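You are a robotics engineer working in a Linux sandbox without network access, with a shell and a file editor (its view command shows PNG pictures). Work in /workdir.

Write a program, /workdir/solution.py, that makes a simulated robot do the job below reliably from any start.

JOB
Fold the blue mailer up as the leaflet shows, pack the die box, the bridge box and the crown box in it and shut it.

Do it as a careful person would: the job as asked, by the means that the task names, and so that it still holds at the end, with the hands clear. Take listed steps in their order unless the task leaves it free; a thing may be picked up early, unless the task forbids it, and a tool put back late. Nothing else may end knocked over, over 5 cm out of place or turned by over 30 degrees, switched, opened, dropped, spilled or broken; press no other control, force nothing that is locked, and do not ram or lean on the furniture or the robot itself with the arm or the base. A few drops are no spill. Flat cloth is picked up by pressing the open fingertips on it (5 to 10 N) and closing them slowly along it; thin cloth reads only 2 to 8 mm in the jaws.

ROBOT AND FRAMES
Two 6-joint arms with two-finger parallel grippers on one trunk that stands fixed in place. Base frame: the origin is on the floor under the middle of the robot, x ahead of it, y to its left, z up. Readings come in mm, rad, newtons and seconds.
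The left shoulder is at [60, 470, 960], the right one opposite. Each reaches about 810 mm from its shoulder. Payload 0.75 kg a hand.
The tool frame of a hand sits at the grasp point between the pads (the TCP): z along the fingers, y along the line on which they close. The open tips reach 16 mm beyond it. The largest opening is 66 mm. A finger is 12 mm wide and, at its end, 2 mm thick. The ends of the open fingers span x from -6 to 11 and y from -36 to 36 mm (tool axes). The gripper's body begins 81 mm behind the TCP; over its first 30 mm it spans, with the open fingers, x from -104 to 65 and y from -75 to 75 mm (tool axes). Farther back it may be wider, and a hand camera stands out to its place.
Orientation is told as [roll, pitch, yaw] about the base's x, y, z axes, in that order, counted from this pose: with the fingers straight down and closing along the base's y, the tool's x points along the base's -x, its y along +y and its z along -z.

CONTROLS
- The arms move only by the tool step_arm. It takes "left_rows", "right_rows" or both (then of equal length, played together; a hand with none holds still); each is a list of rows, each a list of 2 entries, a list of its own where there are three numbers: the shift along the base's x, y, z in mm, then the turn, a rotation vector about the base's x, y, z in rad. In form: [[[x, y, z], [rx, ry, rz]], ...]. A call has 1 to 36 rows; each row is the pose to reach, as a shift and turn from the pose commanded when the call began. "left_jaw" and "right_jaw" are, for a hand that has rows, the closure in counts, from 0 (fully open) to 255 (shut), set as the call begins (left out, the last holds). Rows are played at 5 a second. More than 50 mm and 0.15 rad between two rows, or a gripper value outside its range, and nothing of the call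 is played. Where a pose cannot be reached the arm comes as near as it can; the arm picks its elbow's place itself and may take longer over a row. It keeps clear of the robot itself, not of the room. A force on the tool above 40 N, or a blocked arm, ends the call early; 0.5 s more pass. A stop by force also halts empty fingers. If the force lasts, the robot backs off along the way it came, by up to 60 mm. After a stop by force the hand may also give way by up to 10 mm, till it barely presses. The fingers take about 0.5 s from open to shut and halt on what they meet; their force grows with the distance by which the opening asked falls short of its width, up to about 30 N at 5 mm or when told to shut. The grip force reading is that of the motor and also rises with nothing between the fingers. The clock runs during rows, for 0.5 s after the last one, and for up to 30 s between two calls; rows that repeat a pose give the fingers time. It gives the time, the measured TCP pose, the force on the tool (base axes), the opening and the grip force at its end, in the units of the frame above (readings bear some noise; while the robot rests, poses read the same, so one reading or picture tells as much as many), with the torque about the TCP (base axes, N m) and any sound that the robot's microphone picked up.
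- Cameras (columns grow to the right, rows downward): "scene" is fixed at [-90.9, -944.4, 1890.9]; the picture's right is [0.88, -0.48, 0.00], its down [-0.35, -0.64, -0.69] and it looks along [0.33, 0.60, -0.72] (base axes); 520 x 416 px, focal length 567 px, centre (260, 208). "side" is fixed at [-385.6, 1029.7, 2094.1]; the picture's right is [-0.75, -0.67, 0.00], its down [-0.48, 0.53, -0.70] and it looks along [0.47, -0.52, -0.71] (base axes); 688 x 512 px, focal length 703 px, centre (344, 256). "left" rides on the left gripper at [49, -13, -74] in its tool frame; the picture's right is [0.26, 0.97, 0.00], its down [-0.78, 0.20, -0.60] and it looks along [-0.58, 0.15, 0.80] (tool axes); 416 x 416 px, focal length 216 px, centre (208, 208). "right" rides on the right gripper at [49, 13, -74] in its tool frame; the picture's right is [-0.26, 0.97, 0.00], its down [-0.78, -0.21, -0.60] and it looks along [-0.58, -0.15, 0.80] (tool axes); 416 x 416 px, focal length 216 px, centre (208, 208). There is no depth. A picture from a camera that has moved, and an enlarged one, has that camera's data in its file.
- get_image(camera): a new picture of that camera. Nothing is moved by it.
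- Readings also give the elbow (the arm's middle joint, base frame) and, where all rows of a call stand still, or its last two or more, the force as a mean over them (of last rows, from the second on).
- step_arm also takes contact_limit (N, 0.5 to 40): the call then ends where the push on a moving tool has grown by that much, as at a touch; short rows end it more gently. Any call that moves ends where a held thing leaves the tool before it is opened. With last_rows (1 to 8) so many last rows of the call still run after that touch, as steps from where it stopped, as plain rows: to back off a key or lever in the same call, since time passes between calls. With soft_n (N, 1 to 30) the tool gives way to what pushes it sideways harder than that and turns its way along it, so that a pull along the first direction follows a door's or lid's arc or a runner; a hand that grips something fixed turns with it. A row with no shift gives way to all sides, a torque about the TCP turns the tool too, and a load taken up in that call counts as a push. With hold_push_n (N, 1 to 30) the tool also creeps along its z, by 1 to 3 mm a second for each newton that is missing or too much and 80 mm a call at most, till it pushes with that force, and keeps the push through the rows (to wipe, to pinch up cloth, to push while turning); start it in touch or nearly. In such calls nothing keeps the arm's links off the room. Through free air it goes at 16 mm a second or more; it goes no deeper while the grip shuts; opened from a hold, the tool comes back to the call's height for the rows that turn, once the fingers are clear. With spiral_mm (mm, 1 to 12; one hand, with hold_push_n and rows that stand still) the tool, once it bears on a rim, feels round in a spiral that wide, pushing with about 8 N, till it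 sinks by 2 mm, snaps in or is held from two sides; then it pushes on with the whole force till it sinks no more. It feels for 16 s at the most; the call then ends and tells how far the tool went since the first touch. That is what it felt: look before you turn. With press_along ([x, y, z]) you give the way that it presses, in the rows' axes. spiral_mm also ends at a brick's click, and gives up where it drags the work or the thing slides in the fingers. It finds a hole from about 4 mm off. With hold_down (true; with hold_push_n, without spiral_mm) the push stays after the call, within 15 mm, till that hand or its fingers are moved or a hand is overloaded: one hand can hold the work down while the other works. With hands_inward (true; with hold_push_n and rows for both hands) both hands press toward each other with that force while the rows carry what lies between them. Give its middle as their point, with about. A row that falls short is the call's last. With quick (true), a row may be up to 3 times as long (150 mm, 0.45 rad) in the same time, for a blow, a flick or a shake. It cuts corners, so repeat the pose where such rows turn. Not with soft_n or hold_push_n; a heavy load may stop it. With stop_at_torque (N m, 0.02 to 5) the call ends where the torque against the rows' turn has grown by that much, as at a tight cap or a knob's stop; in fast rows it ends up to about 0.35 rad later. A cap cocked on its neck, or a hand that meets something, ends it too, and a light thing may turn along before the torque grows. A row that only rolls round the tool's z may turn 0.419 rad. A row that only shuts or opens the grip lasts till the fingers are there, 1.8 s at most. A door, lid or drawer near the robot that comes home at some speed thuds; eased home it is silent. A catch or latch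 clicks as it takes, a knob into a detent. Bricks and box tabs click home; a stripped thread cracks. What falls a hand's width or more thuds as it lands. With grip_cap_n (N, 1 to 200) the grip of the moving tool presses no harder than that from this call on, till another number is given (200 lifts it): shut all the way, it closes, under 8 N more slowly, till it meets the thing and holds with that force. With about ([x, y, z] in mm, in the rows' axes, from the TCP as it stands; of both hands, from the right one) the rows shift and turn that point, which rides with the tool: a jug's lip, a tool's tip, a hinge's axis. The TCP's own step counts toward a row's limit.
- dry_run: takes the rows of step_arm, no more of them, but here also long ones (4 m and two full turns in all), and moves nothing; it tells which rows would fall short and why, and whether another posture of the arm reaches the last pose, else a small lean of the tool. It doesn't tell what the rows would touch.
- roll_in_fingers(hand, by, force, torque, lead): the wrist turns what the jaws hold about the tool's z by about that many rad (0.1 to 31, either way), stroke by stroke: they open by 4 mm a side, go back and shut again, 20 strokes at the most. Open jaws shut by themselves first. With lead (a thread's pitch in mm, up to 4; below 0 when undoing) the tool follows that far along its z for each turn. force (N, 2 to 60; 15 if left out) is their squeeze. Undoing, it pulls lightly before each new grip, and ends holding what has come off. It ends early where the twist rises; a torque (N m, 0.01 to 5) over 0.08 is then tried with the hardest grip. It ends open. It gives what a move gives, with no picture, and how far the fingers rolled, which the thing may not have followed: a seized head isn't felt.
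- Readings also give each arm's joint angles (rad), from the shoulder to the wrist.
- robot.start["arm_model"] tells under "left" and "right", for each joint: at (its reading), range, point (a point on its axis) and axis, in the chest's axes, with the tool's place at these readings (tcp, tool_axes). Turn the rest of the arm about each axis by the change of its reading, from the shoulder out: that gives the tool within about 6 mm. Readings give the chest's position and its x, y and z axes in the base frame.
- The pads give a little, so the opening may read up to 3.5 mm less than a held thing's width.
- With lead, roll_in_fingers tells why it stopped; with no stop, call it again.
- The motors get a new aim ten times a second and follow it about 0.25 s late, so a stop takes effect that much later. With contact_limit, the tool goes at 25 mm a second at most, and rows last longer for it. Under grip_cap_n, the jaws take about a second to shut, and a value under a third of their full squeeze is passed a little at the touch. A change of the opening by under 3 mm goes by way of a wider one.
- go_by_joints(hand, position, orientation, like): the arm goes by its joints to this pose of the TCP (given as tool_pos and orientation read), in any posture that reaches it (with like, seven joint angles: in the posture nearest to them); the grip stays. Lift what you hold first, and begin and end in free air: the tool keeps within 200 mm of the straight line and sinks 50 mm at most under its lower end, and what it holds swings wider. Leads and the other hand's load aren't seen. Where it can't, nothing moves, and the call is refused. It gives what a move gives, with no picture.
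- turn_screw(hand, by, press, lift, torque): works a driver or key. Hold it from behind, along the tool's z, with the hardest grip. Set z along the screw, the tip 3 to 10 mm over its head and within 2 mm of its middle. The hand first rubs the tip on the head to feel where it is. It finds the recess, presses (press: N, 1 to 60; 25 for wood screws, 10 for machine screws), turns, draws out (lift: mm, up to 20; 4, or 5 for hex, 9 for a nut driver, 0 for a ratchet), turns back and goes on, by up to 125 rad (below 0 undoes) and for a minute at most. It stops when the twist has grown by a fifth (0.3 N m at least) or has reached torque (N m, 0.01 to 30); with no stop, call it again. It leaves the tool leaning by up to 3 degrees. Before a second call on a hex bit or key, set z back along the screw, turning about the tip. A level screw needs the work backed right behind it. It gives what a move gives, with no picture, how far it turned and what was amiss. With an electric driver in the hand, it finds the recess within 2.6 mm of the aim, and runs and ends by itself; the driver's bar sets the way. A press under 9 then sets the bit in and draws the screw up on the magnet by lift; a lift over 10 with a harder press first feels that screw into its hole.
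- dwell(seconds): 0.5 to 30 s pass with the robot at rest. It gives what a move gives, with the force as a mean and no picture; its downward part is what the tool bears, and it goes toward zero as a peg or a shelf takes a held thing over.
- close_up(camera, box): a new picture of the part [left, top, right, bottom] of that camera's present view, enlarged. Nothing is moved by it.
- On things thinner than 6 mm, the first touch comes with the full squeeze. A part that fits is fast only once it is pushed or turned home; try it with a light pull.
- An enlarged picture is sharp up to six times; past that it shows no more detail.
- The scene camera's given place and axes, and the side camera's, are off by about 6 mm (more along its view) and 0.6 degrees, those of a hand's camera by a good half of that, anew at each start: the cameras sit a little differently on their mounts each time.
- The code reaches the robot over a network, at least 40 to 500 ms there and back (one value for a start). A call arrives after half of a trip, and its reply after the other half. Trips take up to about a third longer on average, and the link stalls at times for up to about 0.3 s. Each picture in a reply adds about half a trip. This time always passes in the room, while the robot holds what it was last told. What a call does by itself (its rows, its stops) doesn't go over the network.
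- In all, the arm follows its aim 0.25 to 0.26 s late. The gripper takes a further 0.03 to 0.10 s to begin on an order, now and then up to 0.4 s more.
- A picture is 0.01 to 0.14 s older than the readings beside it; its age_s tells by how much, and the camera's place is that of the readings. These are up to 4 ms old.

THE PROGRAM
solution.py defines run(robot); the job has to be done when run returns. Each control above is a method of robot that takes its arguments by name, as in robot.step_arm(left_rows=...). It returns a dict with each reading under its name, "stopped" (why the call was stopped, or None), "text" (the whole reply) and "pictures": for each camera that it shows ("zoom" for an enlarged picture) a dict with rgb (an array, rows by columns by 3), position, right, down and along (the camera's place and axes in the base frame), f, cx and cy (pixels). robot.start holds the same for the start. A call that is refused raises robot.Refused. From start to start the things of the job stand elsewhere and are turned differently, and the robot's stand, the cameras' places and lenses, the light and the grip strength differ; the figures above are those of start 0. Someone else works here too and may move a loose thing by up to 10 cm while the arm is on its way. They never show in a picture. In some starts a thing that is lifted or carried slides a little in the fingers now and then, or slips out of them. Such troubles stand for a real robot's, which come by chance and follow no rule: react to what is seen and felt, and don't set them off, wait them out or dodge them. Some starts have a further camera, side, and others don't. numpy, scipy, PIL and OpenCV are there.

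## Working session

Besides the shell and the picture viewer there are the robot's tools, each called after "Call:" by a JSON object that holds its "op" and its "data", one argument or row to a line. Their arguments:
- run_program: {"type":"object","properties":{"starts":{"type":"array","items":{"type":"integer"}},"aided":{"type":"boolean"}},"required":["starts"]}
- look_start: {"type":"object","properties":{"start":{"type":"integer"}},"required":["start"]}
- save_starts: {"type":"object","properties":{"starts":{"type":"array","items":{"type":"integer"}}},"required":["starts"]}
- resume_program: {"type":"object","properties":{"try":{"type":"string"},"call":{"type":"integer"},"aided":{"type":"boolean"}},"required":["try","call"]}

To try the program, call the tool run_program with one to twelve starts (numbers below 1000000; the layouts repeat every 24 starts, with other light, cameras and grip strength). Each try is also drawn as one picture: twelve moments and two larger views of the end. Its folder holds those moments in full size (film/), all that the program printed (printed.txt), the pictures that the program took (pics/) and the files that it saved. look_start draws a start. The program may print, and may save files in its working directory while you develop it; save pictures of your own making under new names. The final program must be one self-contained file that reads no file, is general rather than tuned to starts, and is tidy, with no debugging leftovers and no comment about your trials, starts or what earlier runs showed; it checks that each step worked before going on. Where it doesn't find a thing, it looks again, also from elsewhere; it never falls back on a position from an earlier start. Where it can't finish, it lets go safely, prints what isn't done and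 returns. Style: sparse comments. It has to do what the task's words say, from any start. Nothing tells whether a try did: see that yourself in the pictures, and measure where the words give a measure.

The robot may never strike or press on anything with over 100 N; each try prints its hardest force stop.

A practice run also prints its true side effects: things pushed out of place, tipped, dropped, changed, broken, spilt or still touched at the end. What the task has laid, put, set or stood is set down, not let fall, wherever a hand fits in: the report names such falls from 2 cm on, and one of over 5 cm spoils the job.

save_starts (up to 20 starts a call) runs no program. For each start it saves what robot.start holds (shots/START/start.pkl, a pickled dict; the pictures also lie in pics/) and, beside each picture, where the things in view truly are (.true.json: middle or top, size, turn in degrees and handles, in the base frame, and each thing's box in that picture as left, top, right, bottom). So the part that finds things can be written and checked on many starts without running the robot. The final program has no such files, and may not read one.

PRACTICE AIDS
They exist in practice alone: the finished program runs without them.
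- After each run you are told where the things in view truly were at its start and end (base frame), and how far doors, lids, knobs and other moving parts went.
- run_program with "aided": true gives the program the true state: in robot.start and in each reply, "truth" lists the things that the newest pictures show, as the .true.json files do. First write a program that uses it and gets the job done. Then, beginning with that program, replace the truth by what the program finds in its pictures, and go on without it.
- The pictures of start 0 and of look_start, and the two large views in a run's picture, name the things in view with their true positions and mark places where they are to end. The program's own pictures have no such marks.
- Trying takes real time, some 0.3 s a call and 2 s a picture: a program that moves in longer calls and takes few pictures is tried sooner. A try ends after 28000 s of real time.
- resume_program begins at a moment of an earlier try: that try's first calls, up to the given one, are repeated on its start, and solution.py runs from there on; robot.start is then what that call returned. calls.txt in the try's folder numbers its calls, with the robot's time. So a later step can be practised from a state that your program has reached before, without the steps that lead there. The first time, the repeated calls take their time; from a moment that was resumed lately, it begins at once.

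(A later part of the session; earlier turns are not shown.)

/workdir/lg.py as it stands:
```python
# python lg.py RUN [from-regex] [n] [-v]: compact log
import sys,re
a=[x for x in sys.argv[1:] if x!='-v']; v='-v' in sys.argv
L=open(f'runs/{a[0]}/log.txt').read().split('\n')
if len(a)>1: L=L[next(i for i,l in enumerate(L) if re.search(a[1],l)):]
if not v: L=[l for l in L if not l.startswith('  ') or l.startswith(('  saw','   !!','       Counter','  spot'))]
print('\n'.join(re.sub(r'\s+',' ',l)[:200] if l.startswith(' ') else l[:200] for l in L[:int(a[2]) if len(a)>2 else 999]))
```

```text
truly, at the start (base frame, mm): blue mailer middle [337.0, 310.0, 741.0], turned -66.0 degrees; die box middle [512.0, -88.0, 755.0], turned -116.0 degrees; blue mailer inside top [340.0, 311.0, 743.0], turned -66.0 degrees; bridge box middle [440.0, -42.0, 754.0], turned -123.0 degrees; crown box middle [373.0, 1.0, 754.0], turned -129.0 degrees; dispatch board middle [444.0, -45.0, 742.0], turned -122.0 degrees; blue mailer right inner wall middle [416.0, 135.0, 741.0], turned to 0.0 degrees (shut 90.0, open 0.0); blue mailer front wall middle [256.0, 273.0, 741.0], turned to 0.0 degrees (shut 90.0, open 0.0); blue mailer left outer wall middle [287.0, 420.0, 741.0], turned to -0.0 degrees (shut 90.0, open 0.0); blue mailer back wall middle [418.0, 346.0, 741.0], turned to -0.0 degrees (shut 90.0, open 0.0); blue mailer right wall top middle [401.0, 167.0, 741.0], turned to 0.0 degrees (shut 90.0, open 0.0); blue mailer left front ear middle [212.0, 374.0, 741.0], turned to -0.0 degrees (shut 90.0, open 0.0); blue mailer right front ear middle [302.0, 173.0, 741.0], turned to -0.0 degrees (shut 90.0, open 0.0); blue mailer left back ear middle [371.0, 446.0, 741.0], turned to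 0.0 degrees (shut 90.0, open 0.0); blue mailer left wall top middle [272.0, 453.0, 741.0], turned to 0.0 degrees (shut 90.0, open 0.0); blue mailer right outer wall middle [387.0, 199.0, 741.0], turned to -0.0 degrees (shut 90.0, open 0.0)
truly, at the end (base frame, mm): blue mailer middle [321.0, 228.0, 741.0], turned -90.0 degrees; die box middle [641.0, -48.0, 755.0], turned -55.0 degrees; blue mailer inside top [325.0, 228.0, 743.0], turned -90.0 degrees; bridge box middle [562.0, -87.0, 754.0], turned -58.0 degrees; crown box middle [497.0, -133.0, 754.0], turned -64.0 degrees; blue mailer left lid wing middle [390.0, 330.0, 861.0], turned to 0.2 degrees (shut 90.0, open 0.0); blue mailer left wall top middle [321.0, 314.0, 807.0], turned to 88.3 degrees (shut 90.0, open 0.0); blue mailer left outer wall middle [321.0, 317.0, 774.0], turned to 89.5 degrees (shut 90.0, open 0.0); folded teal shirt middle [479.0, 743.0, 769.0], turned -89.0 degrees; blue mailer left back ear middle [356.0, 314.0, 775.0], turned to 89.4 degrees (shut 90.0, open 0.0); blue mailer left inner wall middle [321.0, 310.0, 775.0], turned to 91.1 degrees (shut 90.0, open 0.0); blue mailer left front ear middle [287.0, 313.0, 774.0], turned to 89.5 degrees (shut 90.0, open 0.0); folded teal shirt middle [486.0, 746.0, 749.0], turned -91.0 degrees; blue mailer tuck flap middle [399.0, 229.0, 944.0], turned to -0.1 degrees (shut 90.0, open 0.0); blue mailer lid middle [390.0, 229.0, 861.0], turned to 0.5 degrees (shut 90.0, open 0.0); blue mailer back wall middle [381.0, 229.0, 774.0], turned to 83.9 degrees (shut 90.0, open 0.0)
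truly, parts that move: blue mailer right inner wall turns from 90 (shut) to 0 (open) degrees: 0 at the start, 0 to 109.1 on the way, 92 at the end; blue mailer front wall turns from 90 (shut) to 0 (open) degrees: 0 at the start, 0 to 88.8 on the way, 85.8 at the end; blue mailer left outer wall turns from 90 (shut) to 0 (open) degrees: -0 at the start, -0.1 to 90.6 on the way, 89.5 at the end; blue mailer back wall turns from 90 (shut) to 0 (open) degrees: -0 at the start, -0.1 to 89.1 on the way, 83.9 at the end; blue mailer right wall top turns from 90 (shut) to 0 (open) degrees: 0 at the start, -0.4 to 90.9 on the way, 87.4 at the end; blue mailer left front ear turns from 90 (shut) to 0 (open) degrees: -0 at the start, -0.7 to 157 on the way, 89.5 at the end; blue mailer right front ear turns from 90 (shut) to 0 (open) degrees: -0 at the start, -134.9 to 158.9 on the way, 89.5 at the end; blue mailer left back ear turns from 90 (shut) to 0 (open) degrees: 0 at the start, 0 to 95.1 on the way, 89.4 at the end
FAILED 756 Trouble('could not pack the die box') {'push the board aside': 4, 'raise the left inner wall': 2, 'press the left side home': 3, 'let go of the mailer': 2, 'pack the die box': 7}

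start 45: the program ran to its end; ended at 906 s after 542 calls; force stops 2, the hardest at 40 N; side effects: case board was pushed out of place; picture: runs/116_start45/film.png
truly, at the start (base frame, mm): blue mailer middle [340.0, 311.0, 741.0], turned -115.0 degrees; die box middle [536.0, -99.0, 755.0], turned -171.0 degrees; blue mailer inside top [343.0, 310.0, 743.0], turned -115.0 degrees; bridge box middle [532.0, -14.0, 754.0], turned -178.0 degrees; crown box middle [528.0, 66.0, 754.0], turned 176.0 degrees; blue mailer front wall middle [259.0, 349.0, 741.0], turned to 0.0 degrees (shut 90.0, open 0.0); blue mailer left outer wall middle [391.0, 421.0, 741.0], turned to -0.0 degrees (shut 90.0, open 0.0); blue mailer back wall middle [420.0, 273.0, 741.0], turned to -0.0 degrees (shut 90.0, open 0.0); blue mailer left front ear middle [307.0, 448.0, 741.0], turned to -0.0 degrees (shut 90.0, open 0.0); blue mailer left wall top middle [407.0, 453.0, 741.0], turned to 0.0 degrees (shut 90.0, open 0.0); blue mailer left back ear middle [466.0, 373.0, 741.0], turned to 0.0 degrees (shut 90.0, open 0.0); blue mailer right outer wall middle [288.0, 202.0, 741.0], turned to -0.0 degrees (shut 90.0, open 0.0); blue mailer right front ear middle [213.0, 249.0, 741.0], turned to -0.0 degrees (shut 90.0, open 0.0); blue mailer left inner wall middle [422.0, 485.0, 741.0], turned to 0.0 degrees (shut 90.0, open 0.0); blue mailer right back ear middle [372.0, 174.0, 741.0], turned to 0.0 degrees (shut 90.0, open 0.0); blue mailer right wall top middle [272.0, 169.0, 741.0], turned to 0.0 degrees (shut 90.0, open 0.0)
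truly, at the end (base frame, mm): blue mailer middle [364.0, 98.0, 741.0], turned -85.0 degrees; die box middle [515.0, -170.0, 755.0], turned 146.0 degrees; blue mailer inside top [368.0, 99.0, 743.0], turned -85.0 degrees; bridge box middle [570.0, -106.0, 754.0], turned 140.0 degrees; crown box middle [622.0, -46.0, 754.0], turned 134.0 degrees; folded teal shirt middle [478.0, 743.0, 769.0], turned -89.0 degrees; folded teal shirt middle [485.0, 746.0, 749.0], turned -91.0 degrees; blue mailer left lid wing middle [425.0, 205.0, 861.0], turned to 0.3 degrees (shut 90.0, open 0.0); blue mailer left wall top middle [357.0, 184.0, 807.0], turned to 86.3 degrees (shut 90.0, open 0.0); blue mailer left outer wall middle [357.0, 187.0, 774.0], turned to 89.5 degrees (shut 90.0, open 0.0); blue mailer left back ear middle [392.0, 186.0, 775.0], turned to 89.4 degrees (shut 90.0, open 0.0); blue mailer left inner wall middle [357.0, 180.0, 775.0], turned to 93.1 degrees (shut 90.0, open 0.0); blue mailer left front ear middle [323.0, 181.0, 775.0], turned to 89.5 degrees (shut 90.0, open 0.0); dispatch board middle [567.0, -110.0, 742.0], turned 140.0 degrees; blue mailer right lid wing middle [442.0, 3.0, 861.0], turned to 0.3 degrees (shut 90.0, open 0.0); blue mailer right wall top middle [371.0, 14.0, 807.0], turned to 80.0 degrees (shut 90.0, open 0.0)
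truly, parts that move: blue mailer front wall turns from 90 (shut) to 0 (open) degrees: 0 at the start, -0.1 to 88.7 on the way, 84.9 at the end; blue mailer left outer wall turns from 90 (shut) to 0 (open) degrees: -0 at the start, -0.1 to 90.6 on the way, 89.5 at the end; blue mailer back wall turns from 90 (shut) to 0 (open) degrees: -0 at the start, -0.1 to 89 on the way, 83.6 at the end; blue mailer left front ear turns from 90 (shut) to 0 (open) degrees: -0 at the start, -0.4 to 157.4 on the way, 89.5 at the end; blue mailer left wall top turns from 90 (shut) to 0 (open) degrees: 0 at the start, -1 to 89.1 on the way, 86.3 at the end; blue mailer left back ear turns from 90 (shut) to 0 (open) degrees: 0 at the start, 0 to 95.2 on the way, 89.4 at the end; blue mailer right outer wall turns from 90 (shut) to 0 (open) degrees: -0 at the start, -1.8 to 91.9 on the way, 89.6 at the end; blue mailer right front ear turns from 90 (shut) to 0 (open) degrees: -0 at the start, -135.3 to 161.5 on the way, 89.5 at the end
FAILED 535 Trouble('the mailer was lost from sight') {'push the board aside': 3, 'raise the left inner wall': 2, 'raise the front wall': 2, 'fold the right side': 3}

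start 25: the program ran to its end; ended at 1145 s after 672 calls; force stops 0; side effects: none; picture: runs/116_start25/film.png
truly, at the start (base frame, mm): blue mailer middle [328.0, 133.0, 741.0], turned -82.0 degrees; die box middle [509.0, -193.0, 755.0], turned 163.0 degrees; blue mailer inside top [332.0, 134.0, 743.0], turned -82.0 degrees; bridge box middle [542.0, -114.0, 754.0], turned 157.0 degrees; crown box middle [573.0, -40.0, 754.0], turned 151.0 degrees; blue mailer right inner wall middle [354.0, -57.0, 741.0], turned to 0.0 degrees (shut 90.0, open 0.0); blue mailer front wall middle [240.0, 121.0, 741.0], turned to -0.0 degrees (shut 90.0, open 0.0); blue mailer back wall middle [416.0, 146.0, 741.0], turned to -0.0 degrees (shut 90.0, open 0.0); blue mailer right wall top middle [349.0, -22.0, 741.0], turned to 0.0 degrees (shut 90.0, open 0.0); blue mailer right outer wall middle [344.0, 14.0, 741.0], turned to -0.0 degrees (shut 90.0, open 0.0); blue mailer right front ear middle [256.0, 13.0, 741.0], turned to -0.0 degrees (shut 90.0, open 0.0); blue mailer right back ear middle [430.0, 36.0, 741.0], turned to 0.0 degrees (shut 90.0, open 0.0); blue mailer left outer wall middle [312.0, 253.0, 741.0], turned to -0.0 degrees (shut 90.0, open 0.0); blue mailer left front ear middle [226.0, 231.0, 741.0], turned to -0.0 degrees (shut 90.0, open 0.0); blue mailer left back ear middle [400.0, 254.0, 741.0], turned to 0.0 degrees (shut 90.0, open 0.0); blue mailer left wall top middle [307.0, 289.0, 741.0], turned to 0.0 degrees (shut 90.0, open 0.0)
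truly, at the end (base frame, mm): blue mailer middle [357.0, 128.0, 741.0], turned -83.0 degrees; die box middle [369.0, 163.0, 753.0], turned -82.0 degrees; blue mailer inside top [361.0, 128.0, 743.0], turned -83.0 degrees; bridge box middle [333.0, 95.0, 752.0], turned 96.0 degrees; crown box middle [384.0, 103.0, 752.0], turned 97.0 degrees; folded teal shirt middle [479.0, 643.0, 769.0], turned -89.0 degrees; folded teal shirt middle [486.0, 646.0, 749.0], turned -91.0 degrees; blue mailer left wall top middle [346.0, 212.0, 807.0], turned to 87.9 degrees (shut 90.0, open 0.0); blue mailer left outer wall middle [345.0, 215.0, 774.0], turned to 89.5 degrees (shut 90.0, open 0.0); blue mailer left back ear middle [380.0, 216.0, 775.0], turned to 89.4 degrees (shut 90.0, open 0.0); blue mailer left inner wall middle [346.0, 208.0, 775.0], turned to 91.5 degrees (shut 90.0, open 0.0); blue mailer left lid wing middle [356.0, 204.0, 780.0], turned to 92.2 degrees (shut 90.0, open 0.0); blue mailer left front ear middle [311.0, 208.0, 775.0], turned to 89.4 degrees (shut 90.0, open 0.0); dispatch board middle [540.0, -140.0, 742.0], turned 155.0 degrees; blue mailer lid middle [365.0, 129.0, 804.0], turned to 98.5 degrees (shut 90.0, open 0.0)
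truly, parts that move: blue mailer right inner wall turns from 90 (shut) to 0 (open) degrees: 0 at the start, 0 to 109.7 on the way, 92 at the end; blue mailer front wall turns from 90 (shut) to 0 (open) degrees: -0 at the start, -0 to 88.8 on the way, 83.9 at the end; blue mailer back wall turns from 90 (shut) to 0 (open) degrees: -0 at the start, -0.3 to 88.1 on the way, 83.8 at the end; blue mailer right wall top turns from 90 (shut) to 0 (open) degrees: 0 at the start, -0.4 to 90.8 on the way, 87.4 at the end; blue mailer right outer wall turns from 90 (shut) to 0 (open) degrees: -0 at the start, -2 to 91.1 on the way, 89.5 at the end; blue mailer right front ear turns from 90 (shut) to 0 (open) degrees: -0 at the start, -134.8 to 161.4 on the way, 89.4 at the end; blue mailer right back ear turns from 90 (shut) to 0 (open) degrees: 0 at the start, -3.8 to 170.6 on the way, 89.4 at the end; blue mailer left outer wall turns from 90 (shut) to 0 (open) degrees: -0 at the start, -0.1 to 90.8 on the way, 89.5 at the end
DONE 669 69 {'raise the left inner wall': 2, 'let go of the mailer': 4, 'steady the mailer from the left': 2}

start 51: the program ran to its end; ended at 1352 s after 894 calls; force stops 0; side effects: none; picture: runs/116_start51/film.png
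truly, at the start (base frame, mm): blue mailer middle [399.0, 325.0, 741.0], turned -66.0 degrees; die box middle [606.0, -81.0, 755.0], turned -102.0 degrees; blue mailer inside top [403.0, 327.0, 743.0], turned -66.0 degrees; bridge box middle [525.0, -55.0, 754.0], turned -108.0 degrees; crown box middle [449.0, -31.0, 754.0], turned -114.0 degrees; blue mailer right outer wall middle [448.0, 214.0, 741.0], turned to -0.0 degrees (shut 90.0, open 0.0); blue mailer front wall middle [318.0, 290.0, 741.0], turned to 0.0 degrees (shut 90.0, open 0.0); blue mailer right front ear middle [363.0, 189.0, 741.0], turned to -0.0 degrees (shut 90.0, open 0.0); blue mailer right wall top middle [462.0, 181.0, 741.0], turned to 0.0 degrees (shut 90.0, open 0.0); blue mailer back wall middle [481.0, 361.0, 741.0], turned to -0.0 degrees (shut 90.0, open 0.0); blue mailer right back ear middle [524.0, 259.0, 741.0], turned to 0.0 degrees (shut 90.0, open 0.0); blue mailer right inner wall middle [476.0, 149.0, 741.0], turned to 0.0 degrees (shut 90.0, open 0.0); blue mailer left outer wall middle [351.0, 436.0, 741.0], turned to -0.0 degrees (shut 90.0, open 0.0); blue mailer left front ear middle [275.0, 391.0, 741.0], turned to -0.0 degrees (shut 90.0, open 0.0); blue mailer left back ear middle [435.0, 461.0, 741.0], turned to 0.0 degrees (shut 90.0, open 0.0); blue mailer lid middle [561.0, 396.0, 741.0], turned to -0.0 degrees (shut 90.0, open 0.0)
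truly, at the end (base frame, mm): blue mailer middle [363.0, 130.0, 741.0], turned -85.0 degrees; die box middle [378.0, 166.0, 753.0], turned -85.0 degrees; blue mailer inside top [367.0, 130.0, 743.0], turned -85.0 degrees; bridge box middle [339.0, 97.0, 752.0], turned 95.0 degrees; crown box middle [386.0, 104.0, 752.0], turned -175.0 degrees; folded teal shirt middle [529.0, 743.0, 769.0], turned -89.0 degrees; folded teal shirt middle [536.0, 746.0, 749.0], turned -91.0 degrees; blue mailer left wall top middle [356.0, 215.0, 807.0], turned to 82.0 degrees (shut 90.0, open 0.0); blue mailer left outer wall middle [356.0, 218.0, 774.0], turned to 89.6 degrees (shut 90.0, open 0.0); blue mailer left back ear middle [391.0, 217.0, 775.0], turned to 89.5 degrees (shut 90.0, open 0.0); blue mailer left front ear middle [321.0, 212.0, 775.0], turned to 89.5 degrees (shut 90.0, open 0.0); blue mailer left inner wall middle [357.0, 211.0, 775.0], turned to 97.3 degrees (shut 90.0, open 0.0); blue mailer left lid wing middle [367.0, 207.0, 780.0], turned to 91.7 degrees (shut 90.0, open 0.0); dispatch board middle [526.0, -55.0, 742.0], turned -94.0 degrees; blue mailer lid middle [372.0, 130.0, 804.0], turned to 98.7 degrees (shut 90.0, open 0.0)
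truly, parts that move: blue mailer right outer wall turns from 90 (shut) to 0 (open) degrees: -0 at the start, -2.1 to 90.9 on the way, 89.5 at the end; blue mailer front wall turns from 90 (shut) to 0 (open) degrees: 0 at the start, 0 to 88.6 on the way, 83.8 at the end; blue mailer right front ear turns from 90 (shut) to 0 (open) degrees: -0 at the start, -134.8 to 165 on the way, 89.4 at the end; blue mailer right wall top turns from 90 (shut) to 0 (open) degrees: 0 at the start, -0.4 to 88.3 on the way, 86.7 at the end; blue mailer back wall turns from 90 (shut) to 0 (open) degrees: -0 at the start, -0.5 to 89.7 on the way, 83.7 at the end; blue mailer right back ear turns from 90 (shut) to 0 (open) degrees: 0 at the start, 0 to 170 on the way, 89.4 at the end; blue mailer right inner wall turns from 90 (shut) to 0 (open) degrees: 0 at the start, 0 to 108.9 on the way, 92.7 at the end; blue mailer left outer wall turns from 90 (shut) to 0 (open) degrees: -0 at the start, -0.2 to 90.9 on the way, 89.6 at the end
DONE 892 85 {'push the board aside': 3, 'bring the blank into place': 2, 'raise the left inner wall': 2, 'fold the front wall': 2, 'let go of the mailer': 4, 'steady the mailer from the left': 2, 'fold the right side': 3, 'push the board back': 4}
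```

```bash
cd /workdir; python lg.py 116_start27 '^raise the front wall' 60 -v | cut -c1-210 | grep -v excess
```

```text
raise the front wall
 shut #230 at[-90.4 23.7 3.4] e[ 1.3 -1.3 2.9] F[-5. 7. 30.] w61.9 [403.0, 153.0, 742.0] 0.2
 half #232 at[-71.2 26.4 11.7] e[16.8 1.4 -0.9] F[-8. 0. 22.] w56.4 [418.0, 153.0, 742.0] 0.1
 flip #234 at[-61.5 27.9 23.2] e[15. 2.9 -2.2] F[ 1. -2. 17.] w48.2 [416.0, 155.0, 742.0] 0.1
 guesses [3600, 3608]
 saw z11 #240 t419 [406. 153.9] 6.4 e[ 1. -1.1 -0.5] -0.6 0.80
raise the front wall
 shut #248 at[-90.8 26.2 3.5] e[1. 1.2 3.1] F[-4. 4. 28.] w61.6 [405.0, 155.0, 742.0] 0.2
 half #250 at[-71.1 27.8 12. ] e[17. 2.8 -0.6] F[-9. 2. 24.] w56.3 [420.0, 153.0, 742.0] 0.1
 flip #252 at[-61.4 28.1 22.4] e[15.2 3.1 -2.9] F[-2. -0. 19.] w48.2 [418.0, 154.0, 742.0] 0.1
 guesses [3608, 3607]
 saw z12 #258 t450 [408. 152.8] 3.6 e[ 1. -1.2 -0.5] -0.4 0.81
raise the front wall
 shut #266 at[-89.5 24.7 2.7] e[ 2.7 -0.3 2.2] F[-2. 5. 29.] w63.9 [407.0, 154.0, 742.0] 0.1
 half #268 at[-77. 26.9 12.8] e[12.3 1.9 -0.2] F[-14. 2. 25.] w62.2 [417.0, 151.0, 741.0] 17.3
 !! 269 stopped in row 10 (left hand): the held thing left the tool; the commanded [array([12., -8., -3.]), array([0., 2., 0.])] []
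could not raise the front wall: a move was cut short: stopped in row 10 (left hand): the held thing left the tool; the commanded pose is now the measured one
 saw z13 #275 t481 [419.1 150.6] -0.1 e[ 1.1 -0.4 -0.5] -1.1 0.82 fr=15
bring the blank into place
 saw z14 #287 t501 [406.6 151.9] 7.8 e[ 1.6 -1.1 -0.5] -1.2 0.75
fold the front wall
 Counter({'the platform': 35, 'q5+': 21, 'q5-': 12, 'q4-': 10, 'q3+': 8, 'q3-': 3, 'gap90': 1})
could not fold the front wall: the hands cannot get at the front
 saw z15 #291 t506 [406.4 152. ] 7.8 e[ 1.4 -1. -0.5] -1.2 0.74
make room to fold the front wall
 saw z16 #303 t527 [411. 153.7] 8.0 e[ 1. -1.3 -0.5] -1.0 0.74
fold the front wall
 left z[0.16, 0.34, -0.93]>[0.16, 0.34, -0.93] x[-0.1 0.9 0.3] other at[ 20. -135. 8.8] z[0.08, 0.7, -0.71] x[ 0.9 -0.3 -0.2] gap 37
 !! 308 stopped in row 15 (left hand): the force on the tool passed its limit at 40 [array([-3., 3., 2.]), array([-2., -4., 2.])] []
could not fold the front wall: a move was cut short: stopped in row 15 (left hand): the force on the tool passed its limit at 40 N (the readings are from after the stop); the commanded pose is now the
 saw z17 #315 t552 [407.5 147.3] 9.8 e[-54.5 -3.7 -0.5] 14.8 0.06 fr=84(32) lfe=38(0)
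 saw z18 #315 t552 [463. 149.8] -6.0 e[ 1. -1.2 -0.5] -1.0 0.83 fr=32 lfe=1
bring the blank into place
 resync left [0.3 0.1 1. 0.1]
 saw z19 #331 t580 [415.9 151. ] 7.8 e[ 0.9 -1. -0.5] -1.2 0.81
fold the front wall
 left z[0.25, 0.17, -0.95]>[0.25, 0.17, -0.95] x[-0. 1. 0.2] other at[ 20. -135. 5.] z[0.08, 0.7, -0.71] x[-0.1 -0.7 -0.7] gap 36
 saw z20 #344 t607 [416.8 146.5] 9.7 e[-47.2 -4.5 -0.5] 12.7 0.05 fr=93(31)
 saw z21 #344 t607 [464.5 149.7] -3.7 e[ 0.5 -1.3 -0.5] -0.7 0.83 fr=31
bring the blank into place
 saw z22 #356 t629 [415. 153.2] 7.8 e[ 1. -0.8 -0.5] -1.2 0.82
fold the front wall
 left z[0.17, -0.0, -0.98]>[0.17, -0.0, -0.98] x[-0. 1. -0.] other at[ 20. -135. 4.7] z[0.07, 0.64, -0.77] x[-0.1 -0.8 -0.6] gap 35
 resync right [13. 10. 18.3 5.4]
 saw z23 #369 t655 [416.6 153.7] 7.9 e[ 0.6 -1.3 -0.5] -1.1 0.66 fr=32(13)
fold the front wall
 left z[0.25, 0.17, -0.95]>[0.25, 0.17, -0.95] x[-0. 1. 0.2] other at[ 20. -135. 5.] z[0.08, 0.7, -0.71] x[-0.1 -0.7 -0.7] gap 36
 saw z24 #381 t680 [422.1 151.8] 4.7 e[-24.9 -3.2 -0.5] 6.7 0.05 fr=76(37)
 saw z25 #381 t680 [448.5 153.2] -2.9 e[ 1.5 -1.8 -0.5] -0.9 0.84 fr=38
bring the blank into place
 saw z26 #393 t701 [415.2 152.7] 8.0 e[ 1.2 -1.3 -0.5] -1.0 0.83
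fold the front wall
 left z[0.26, -0.0, -0.97]>[0.26, -0.0, -0.97] x[-0. 1. -0.] other at[ 20. -135. 4.7] z[0.07, 0.64, -0.77] x[-0.1 -0.8 -0.6] gap 35
 saw z27 #405 t727 [420.4 151.2] 5.1 e[-26.6 -2.8 0.5] 7.1 0.06 fr=81(39)
```

```bash
cd /workdir && python lg.py 116_start30 '^raise the left back' 40 -v | cut -c1-210 | grep -v excess; echo =====48; python lg.py 116_start48 '^fold the front wall' 50 -v | cut -c1-210 | grep -v excess
```

```text
raise the left back ear
 shut #113 at[ 84.8 109.3 0.9] e[ 0.8 -1.2 0.6] F[-1. 0. 24.] w55.5 [414.0, 211.0, 742.0] 0.0
 half #115 at[82.2 98.7 9.6] e[-1.8 -7.7 -1.9] F[-3. 15. 23.] w54.8 [425.0, 199.0, 742.0] 19.4
 flip #117 at[82.1 92.1 21.8] e[-1.9 -5.1 -2.9] F[-5. 9. 20.] w49.3 [424.0, 199.0, 742.0] 50.8
 guesses [4242, 4242]
 saw z4 #123 t182 [425.3 202.6] 25.6 e[ 2.3 0.6 -0.5] -1.4 0.89 lbe=22
fold the left back ear
 left z[-0.0, -0.42, -0.91]>[-0.0, -0.42, -0.91] x[-1. 0. 0.] other at[ 0. -110. 4.4] z[0.5, 0.28, -0.82] x[-0.7 -0.4 -0.6] gap 110
 !! SHORT 126 {'right hand out of reach, approached as far as the arm can': 'row 7 (row 7: joint 2 at its end (1 is at the shoulder); short by 11.0 mm and 0.035 rad)'} [array([ 0.3, -0.2, -0.4]), arra
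 Counter({'q5-': 1, 'gap380': 1})
could not fold the left back ear: a move was cut short: right hand out of reach, approached as far as the arm can
 saw z5 #132 t196 [427.5 201. ] 26.3 e[33.5 39. 0.5] 3.3 0.02 lbe=85(21)
 saw z6 #132 t196 [396.1 163. ] 22.2 e[2.1 1. 0.5] -0.8 0.89 lbe=22
fold the left back ear
 left z[-0.0, -0.42, -0.91]>[-0.0, -0.42, -0.91] x[-1. 0. 0.] other at[ 0. -20. 4.4] z[0.45, 0.36, -0.82] x[-0.6 -0.5 -0.6] gap 53
 !! SHORT 136 {'right hand out of reach, approached as far as the arm can': 'row 2 (row 2: joint 2 at its end (1 is at the shoulder); short by 12.0 mm and 0.035 rad)'} [array([-0.6, -1. , 0.7]), array
 Counter({'q5-': 1, 'gap105': 1})
could not fold the left back ear: a move was cut short: right hand out of reach, approached as far as the arm can
 saw z7 #142 t212 [396.6 167.3] 20.1 e[ 60.6 -38.7 0.5] -0.9 0.02 lbe=7(21)
 saw z8 #142 t212 [338.9 208.1] 19.9 e[2.9 2.1 0.5] -1.1 0.94 lbe=22
fold the left back ear
 left z[-0.0, -0.42, -0.91]>[-0.0, -0.42, -0.91] x[-1. 0. 0.] other at[ 0. -20. 5.] z[0.49, 0.51, -0.71] x[-0.5 -0.5 -0.7] gap 78
 !! SHORT 146 {'right hand out of reach, approached as far as the arm can': 'row 1 (row 1: joint 2 at its end (1 is at the shoulder); short by 5.0 mm and 0.0 rad)'} [array([ 0.2, -0.2, 0.6]), array([ 
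 Counter({'q5-': 1, 'gap125': 1})
could not fold the left back ear: a move was cut short: right hand out of reach, approached as far as the arm can
 !! SHORT 148 {'right hand out of reach, approached as far as the arm can': "row 2 (row 2: the arm would meet the robot's body; short by 12.0 mm and 0.017 rad)"} [array([-0.6, -0.4, 0. ]), array([ -3.
Traceback (most recent call last):
 File "solution.py", line 2320, in advance
 moved, shift = action(arm, *arguments), 6
 ~~~~~~^^^^^^^^^^^^^^^^^
 File "solution.py", line 1776, in sweep
 R = self.arrange(arm, leaning(arm, -out, leans, ANY_SIDE), plan, width, self.family(name), spots)
 File "solution.py", line 2445, in arrange
 try: return super().arrange(*a)
 ~~~~~~~~~~~~~~~^^^^
 File "solution.py", line 1248, in arrange
 self.press(other, *stance)
 ~~~~~~~~~~^^^^^^^^^^^^^^^^
 File "solution.py", line 1194, in press
=====48
fold the front wall
 left z[0.26, 0.0, -0.97]>[0.26, 0.0, -0.97] x[-0. 1. 0.] other at[ 20. -135. 4.7] z[0.09, 0.64, -0.77] x[-0.1 -0.8 -0.6] gap 35
 saw z11 #225 t324 [428.4 152.4] 5.5 e[1.4 6.4 0.5] 0.5 0.84 fr=60
bring the blank into place
 saw z12 #238 t337 [416. 149.2] 7.9 e[ 2. 6.2 -0.5] 0.9 0.83
fold the front wall
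 left z[0.26, 0.0, -0.97]>[0.26, 0.0, -0.97] x[-0. 1. 0.] other at[ 20. -135. 4.7] z[0.08, 0.64, -0.77] x[-0.1 -0.8 -0.6] gap 35
 resync right [0.4 0. 1.1 0.2]
 saw z13 #251 t359 [418.1 150.5] 7.9 e[ 1.1 6.5 -0.5] 0.9 0.83 fr=70(67)
fold the left front ear
 left z[0.03, 0.0, -1.0]>[0.03, 0.0, -1.0] x[ 0. -1. 0.] other at[ 10. -195. 3.6] z[0.33, 0.27, -0.91] x[-0.7 -0.6 -0.4] gap 70
 saw z14 #270 t398 [416.2 150.7] 8.5 e[ 1.2 5.7 -0.5] 0.5 0.85 lfe=81
prop the front wall on its right ear
 left z[0.03, 0.0, -1.0]>[0.03, 0.0, -1.0] x[-0. 1. -0.] other at[ 40. -200. 4.7] z[0.15, 0.63, -0.77] x[-0.2 -0.7 -0.6] gap 35
 saw z15 #289 t432 [416.5 152.8] 8.4 e[ 0.5 6.8 -3.5] 0.4 0.77 fr=78(74) rfe=-67
move the blank between the hands
 saw z16 #302 t446 [380.4 118.2] 5.2 e[ 1.4 6.2 -3.5] 1.2 0.75
fold the back wall
 Counter({'q2-': 4, "body ('front_ear', 1)": 3, "finger ('front_ear', 1)": 2, 'the table': 1})
 Counter({'q4-': 5, 'q2-': 4, 'q5+': 1})
 left z[-0.58, -0.14, -0.8]>[0.67, -0.14, -0.73] x[ 0.8 -0.1 -0.6] other at[ 15. -62. 5.3] z[0.24, 0.73, -0.64] x[-0.2 -0.6 -0.8] gap 38
 raised #314 at[35.3 89.4 48.4] e[-0.2 -1. 1.5] F[ 3. -1. 11.] w2.1 [377.0, 113.0, 741.0] 76.4 83.6 78.7
 saw z17 #320 t478 [378.3 119.4] 6.3 e[ 1.3 6.4 -0.5] 0.3 0.70 ba=78 lbe=80
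 Counter({'q1+': 24})
could not fold the back wall: the hands cannot get at the back
 resync left [0.2 1. 1.1 1.5]
 guesses [1777, 1984]
 saw z18 #328 t490 [375.7 119.9] 6.3 e[ 2.7 -7.1 -31.5] 5.3 0.11 fr=81(64) ba=-1? lfe=81(67)
 guesses [757, 2317]
 saw z19 #328 t490 [366.4 136.1] 2.3 e[ -6.6 9.1 -31.5] 1.3 0.24 fr=81(64) lfe=81(67)
 guesses [1826, 1955]
 saw z20 #332 t503 [382.8 120.6] 8.2 e[ 9.8 -6.4 -31.5] 7.2 0.07 fr=82(64) lfe=81(67) rw=19?
 guesses [904, 2465]
 saw z21 #332 t503 [366.5 136.1] 2.3 e[ -6.5 9.1 -31.5] 1.3 0.24 fr=81(64) lfe=81(67) rw=3?
 guesses [1463, 1649]
 saw z22 #336 t517 [376.2 117.7] 6.0 e[ 3.2 -9.3 -31.5] 5.0 0.11 fr=81(64) ba=-1(34) lfe=81(67) rbe=-5(1) ro=4(0)
 guesses [605, 2137]
 saw z23 #336 t517 [366. 133.5] 2.1 e[ -7. 6.5 -31.5] 1.1 0.33 fr=81(64) ba=-0(34) lfe=81(67) rbe=2
Traceback (most recent call last):
 File "solution.py", line 2536, in run
 b.work(); say('DONE', b.calls, round(time.process_time()), {k: n for k, n in b.tries.items() if n > 1})
 ~~~~~~^^
 File "solution.py", line 2343, in work
 self.advance(*step)
 ~~~~~~~~~~~~^^^^^^^
 File "solution.py", line 2331, in advance
 self.look(self.other(self.holder) if self.holder else arm, moved, shift, spread)
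 ~~~~~~~~~^^^^^^^^^^^^^^^^^^^^^^^^^^^^^^^^^^^^^^^^^^^^^^^^^^^^^^^^^^^^^^^^^^^^^^^
 File "solution.py", line 2420, in look
 m = super().look(*a, **k); self.store(str(self.calls), quiet=True); return m
```

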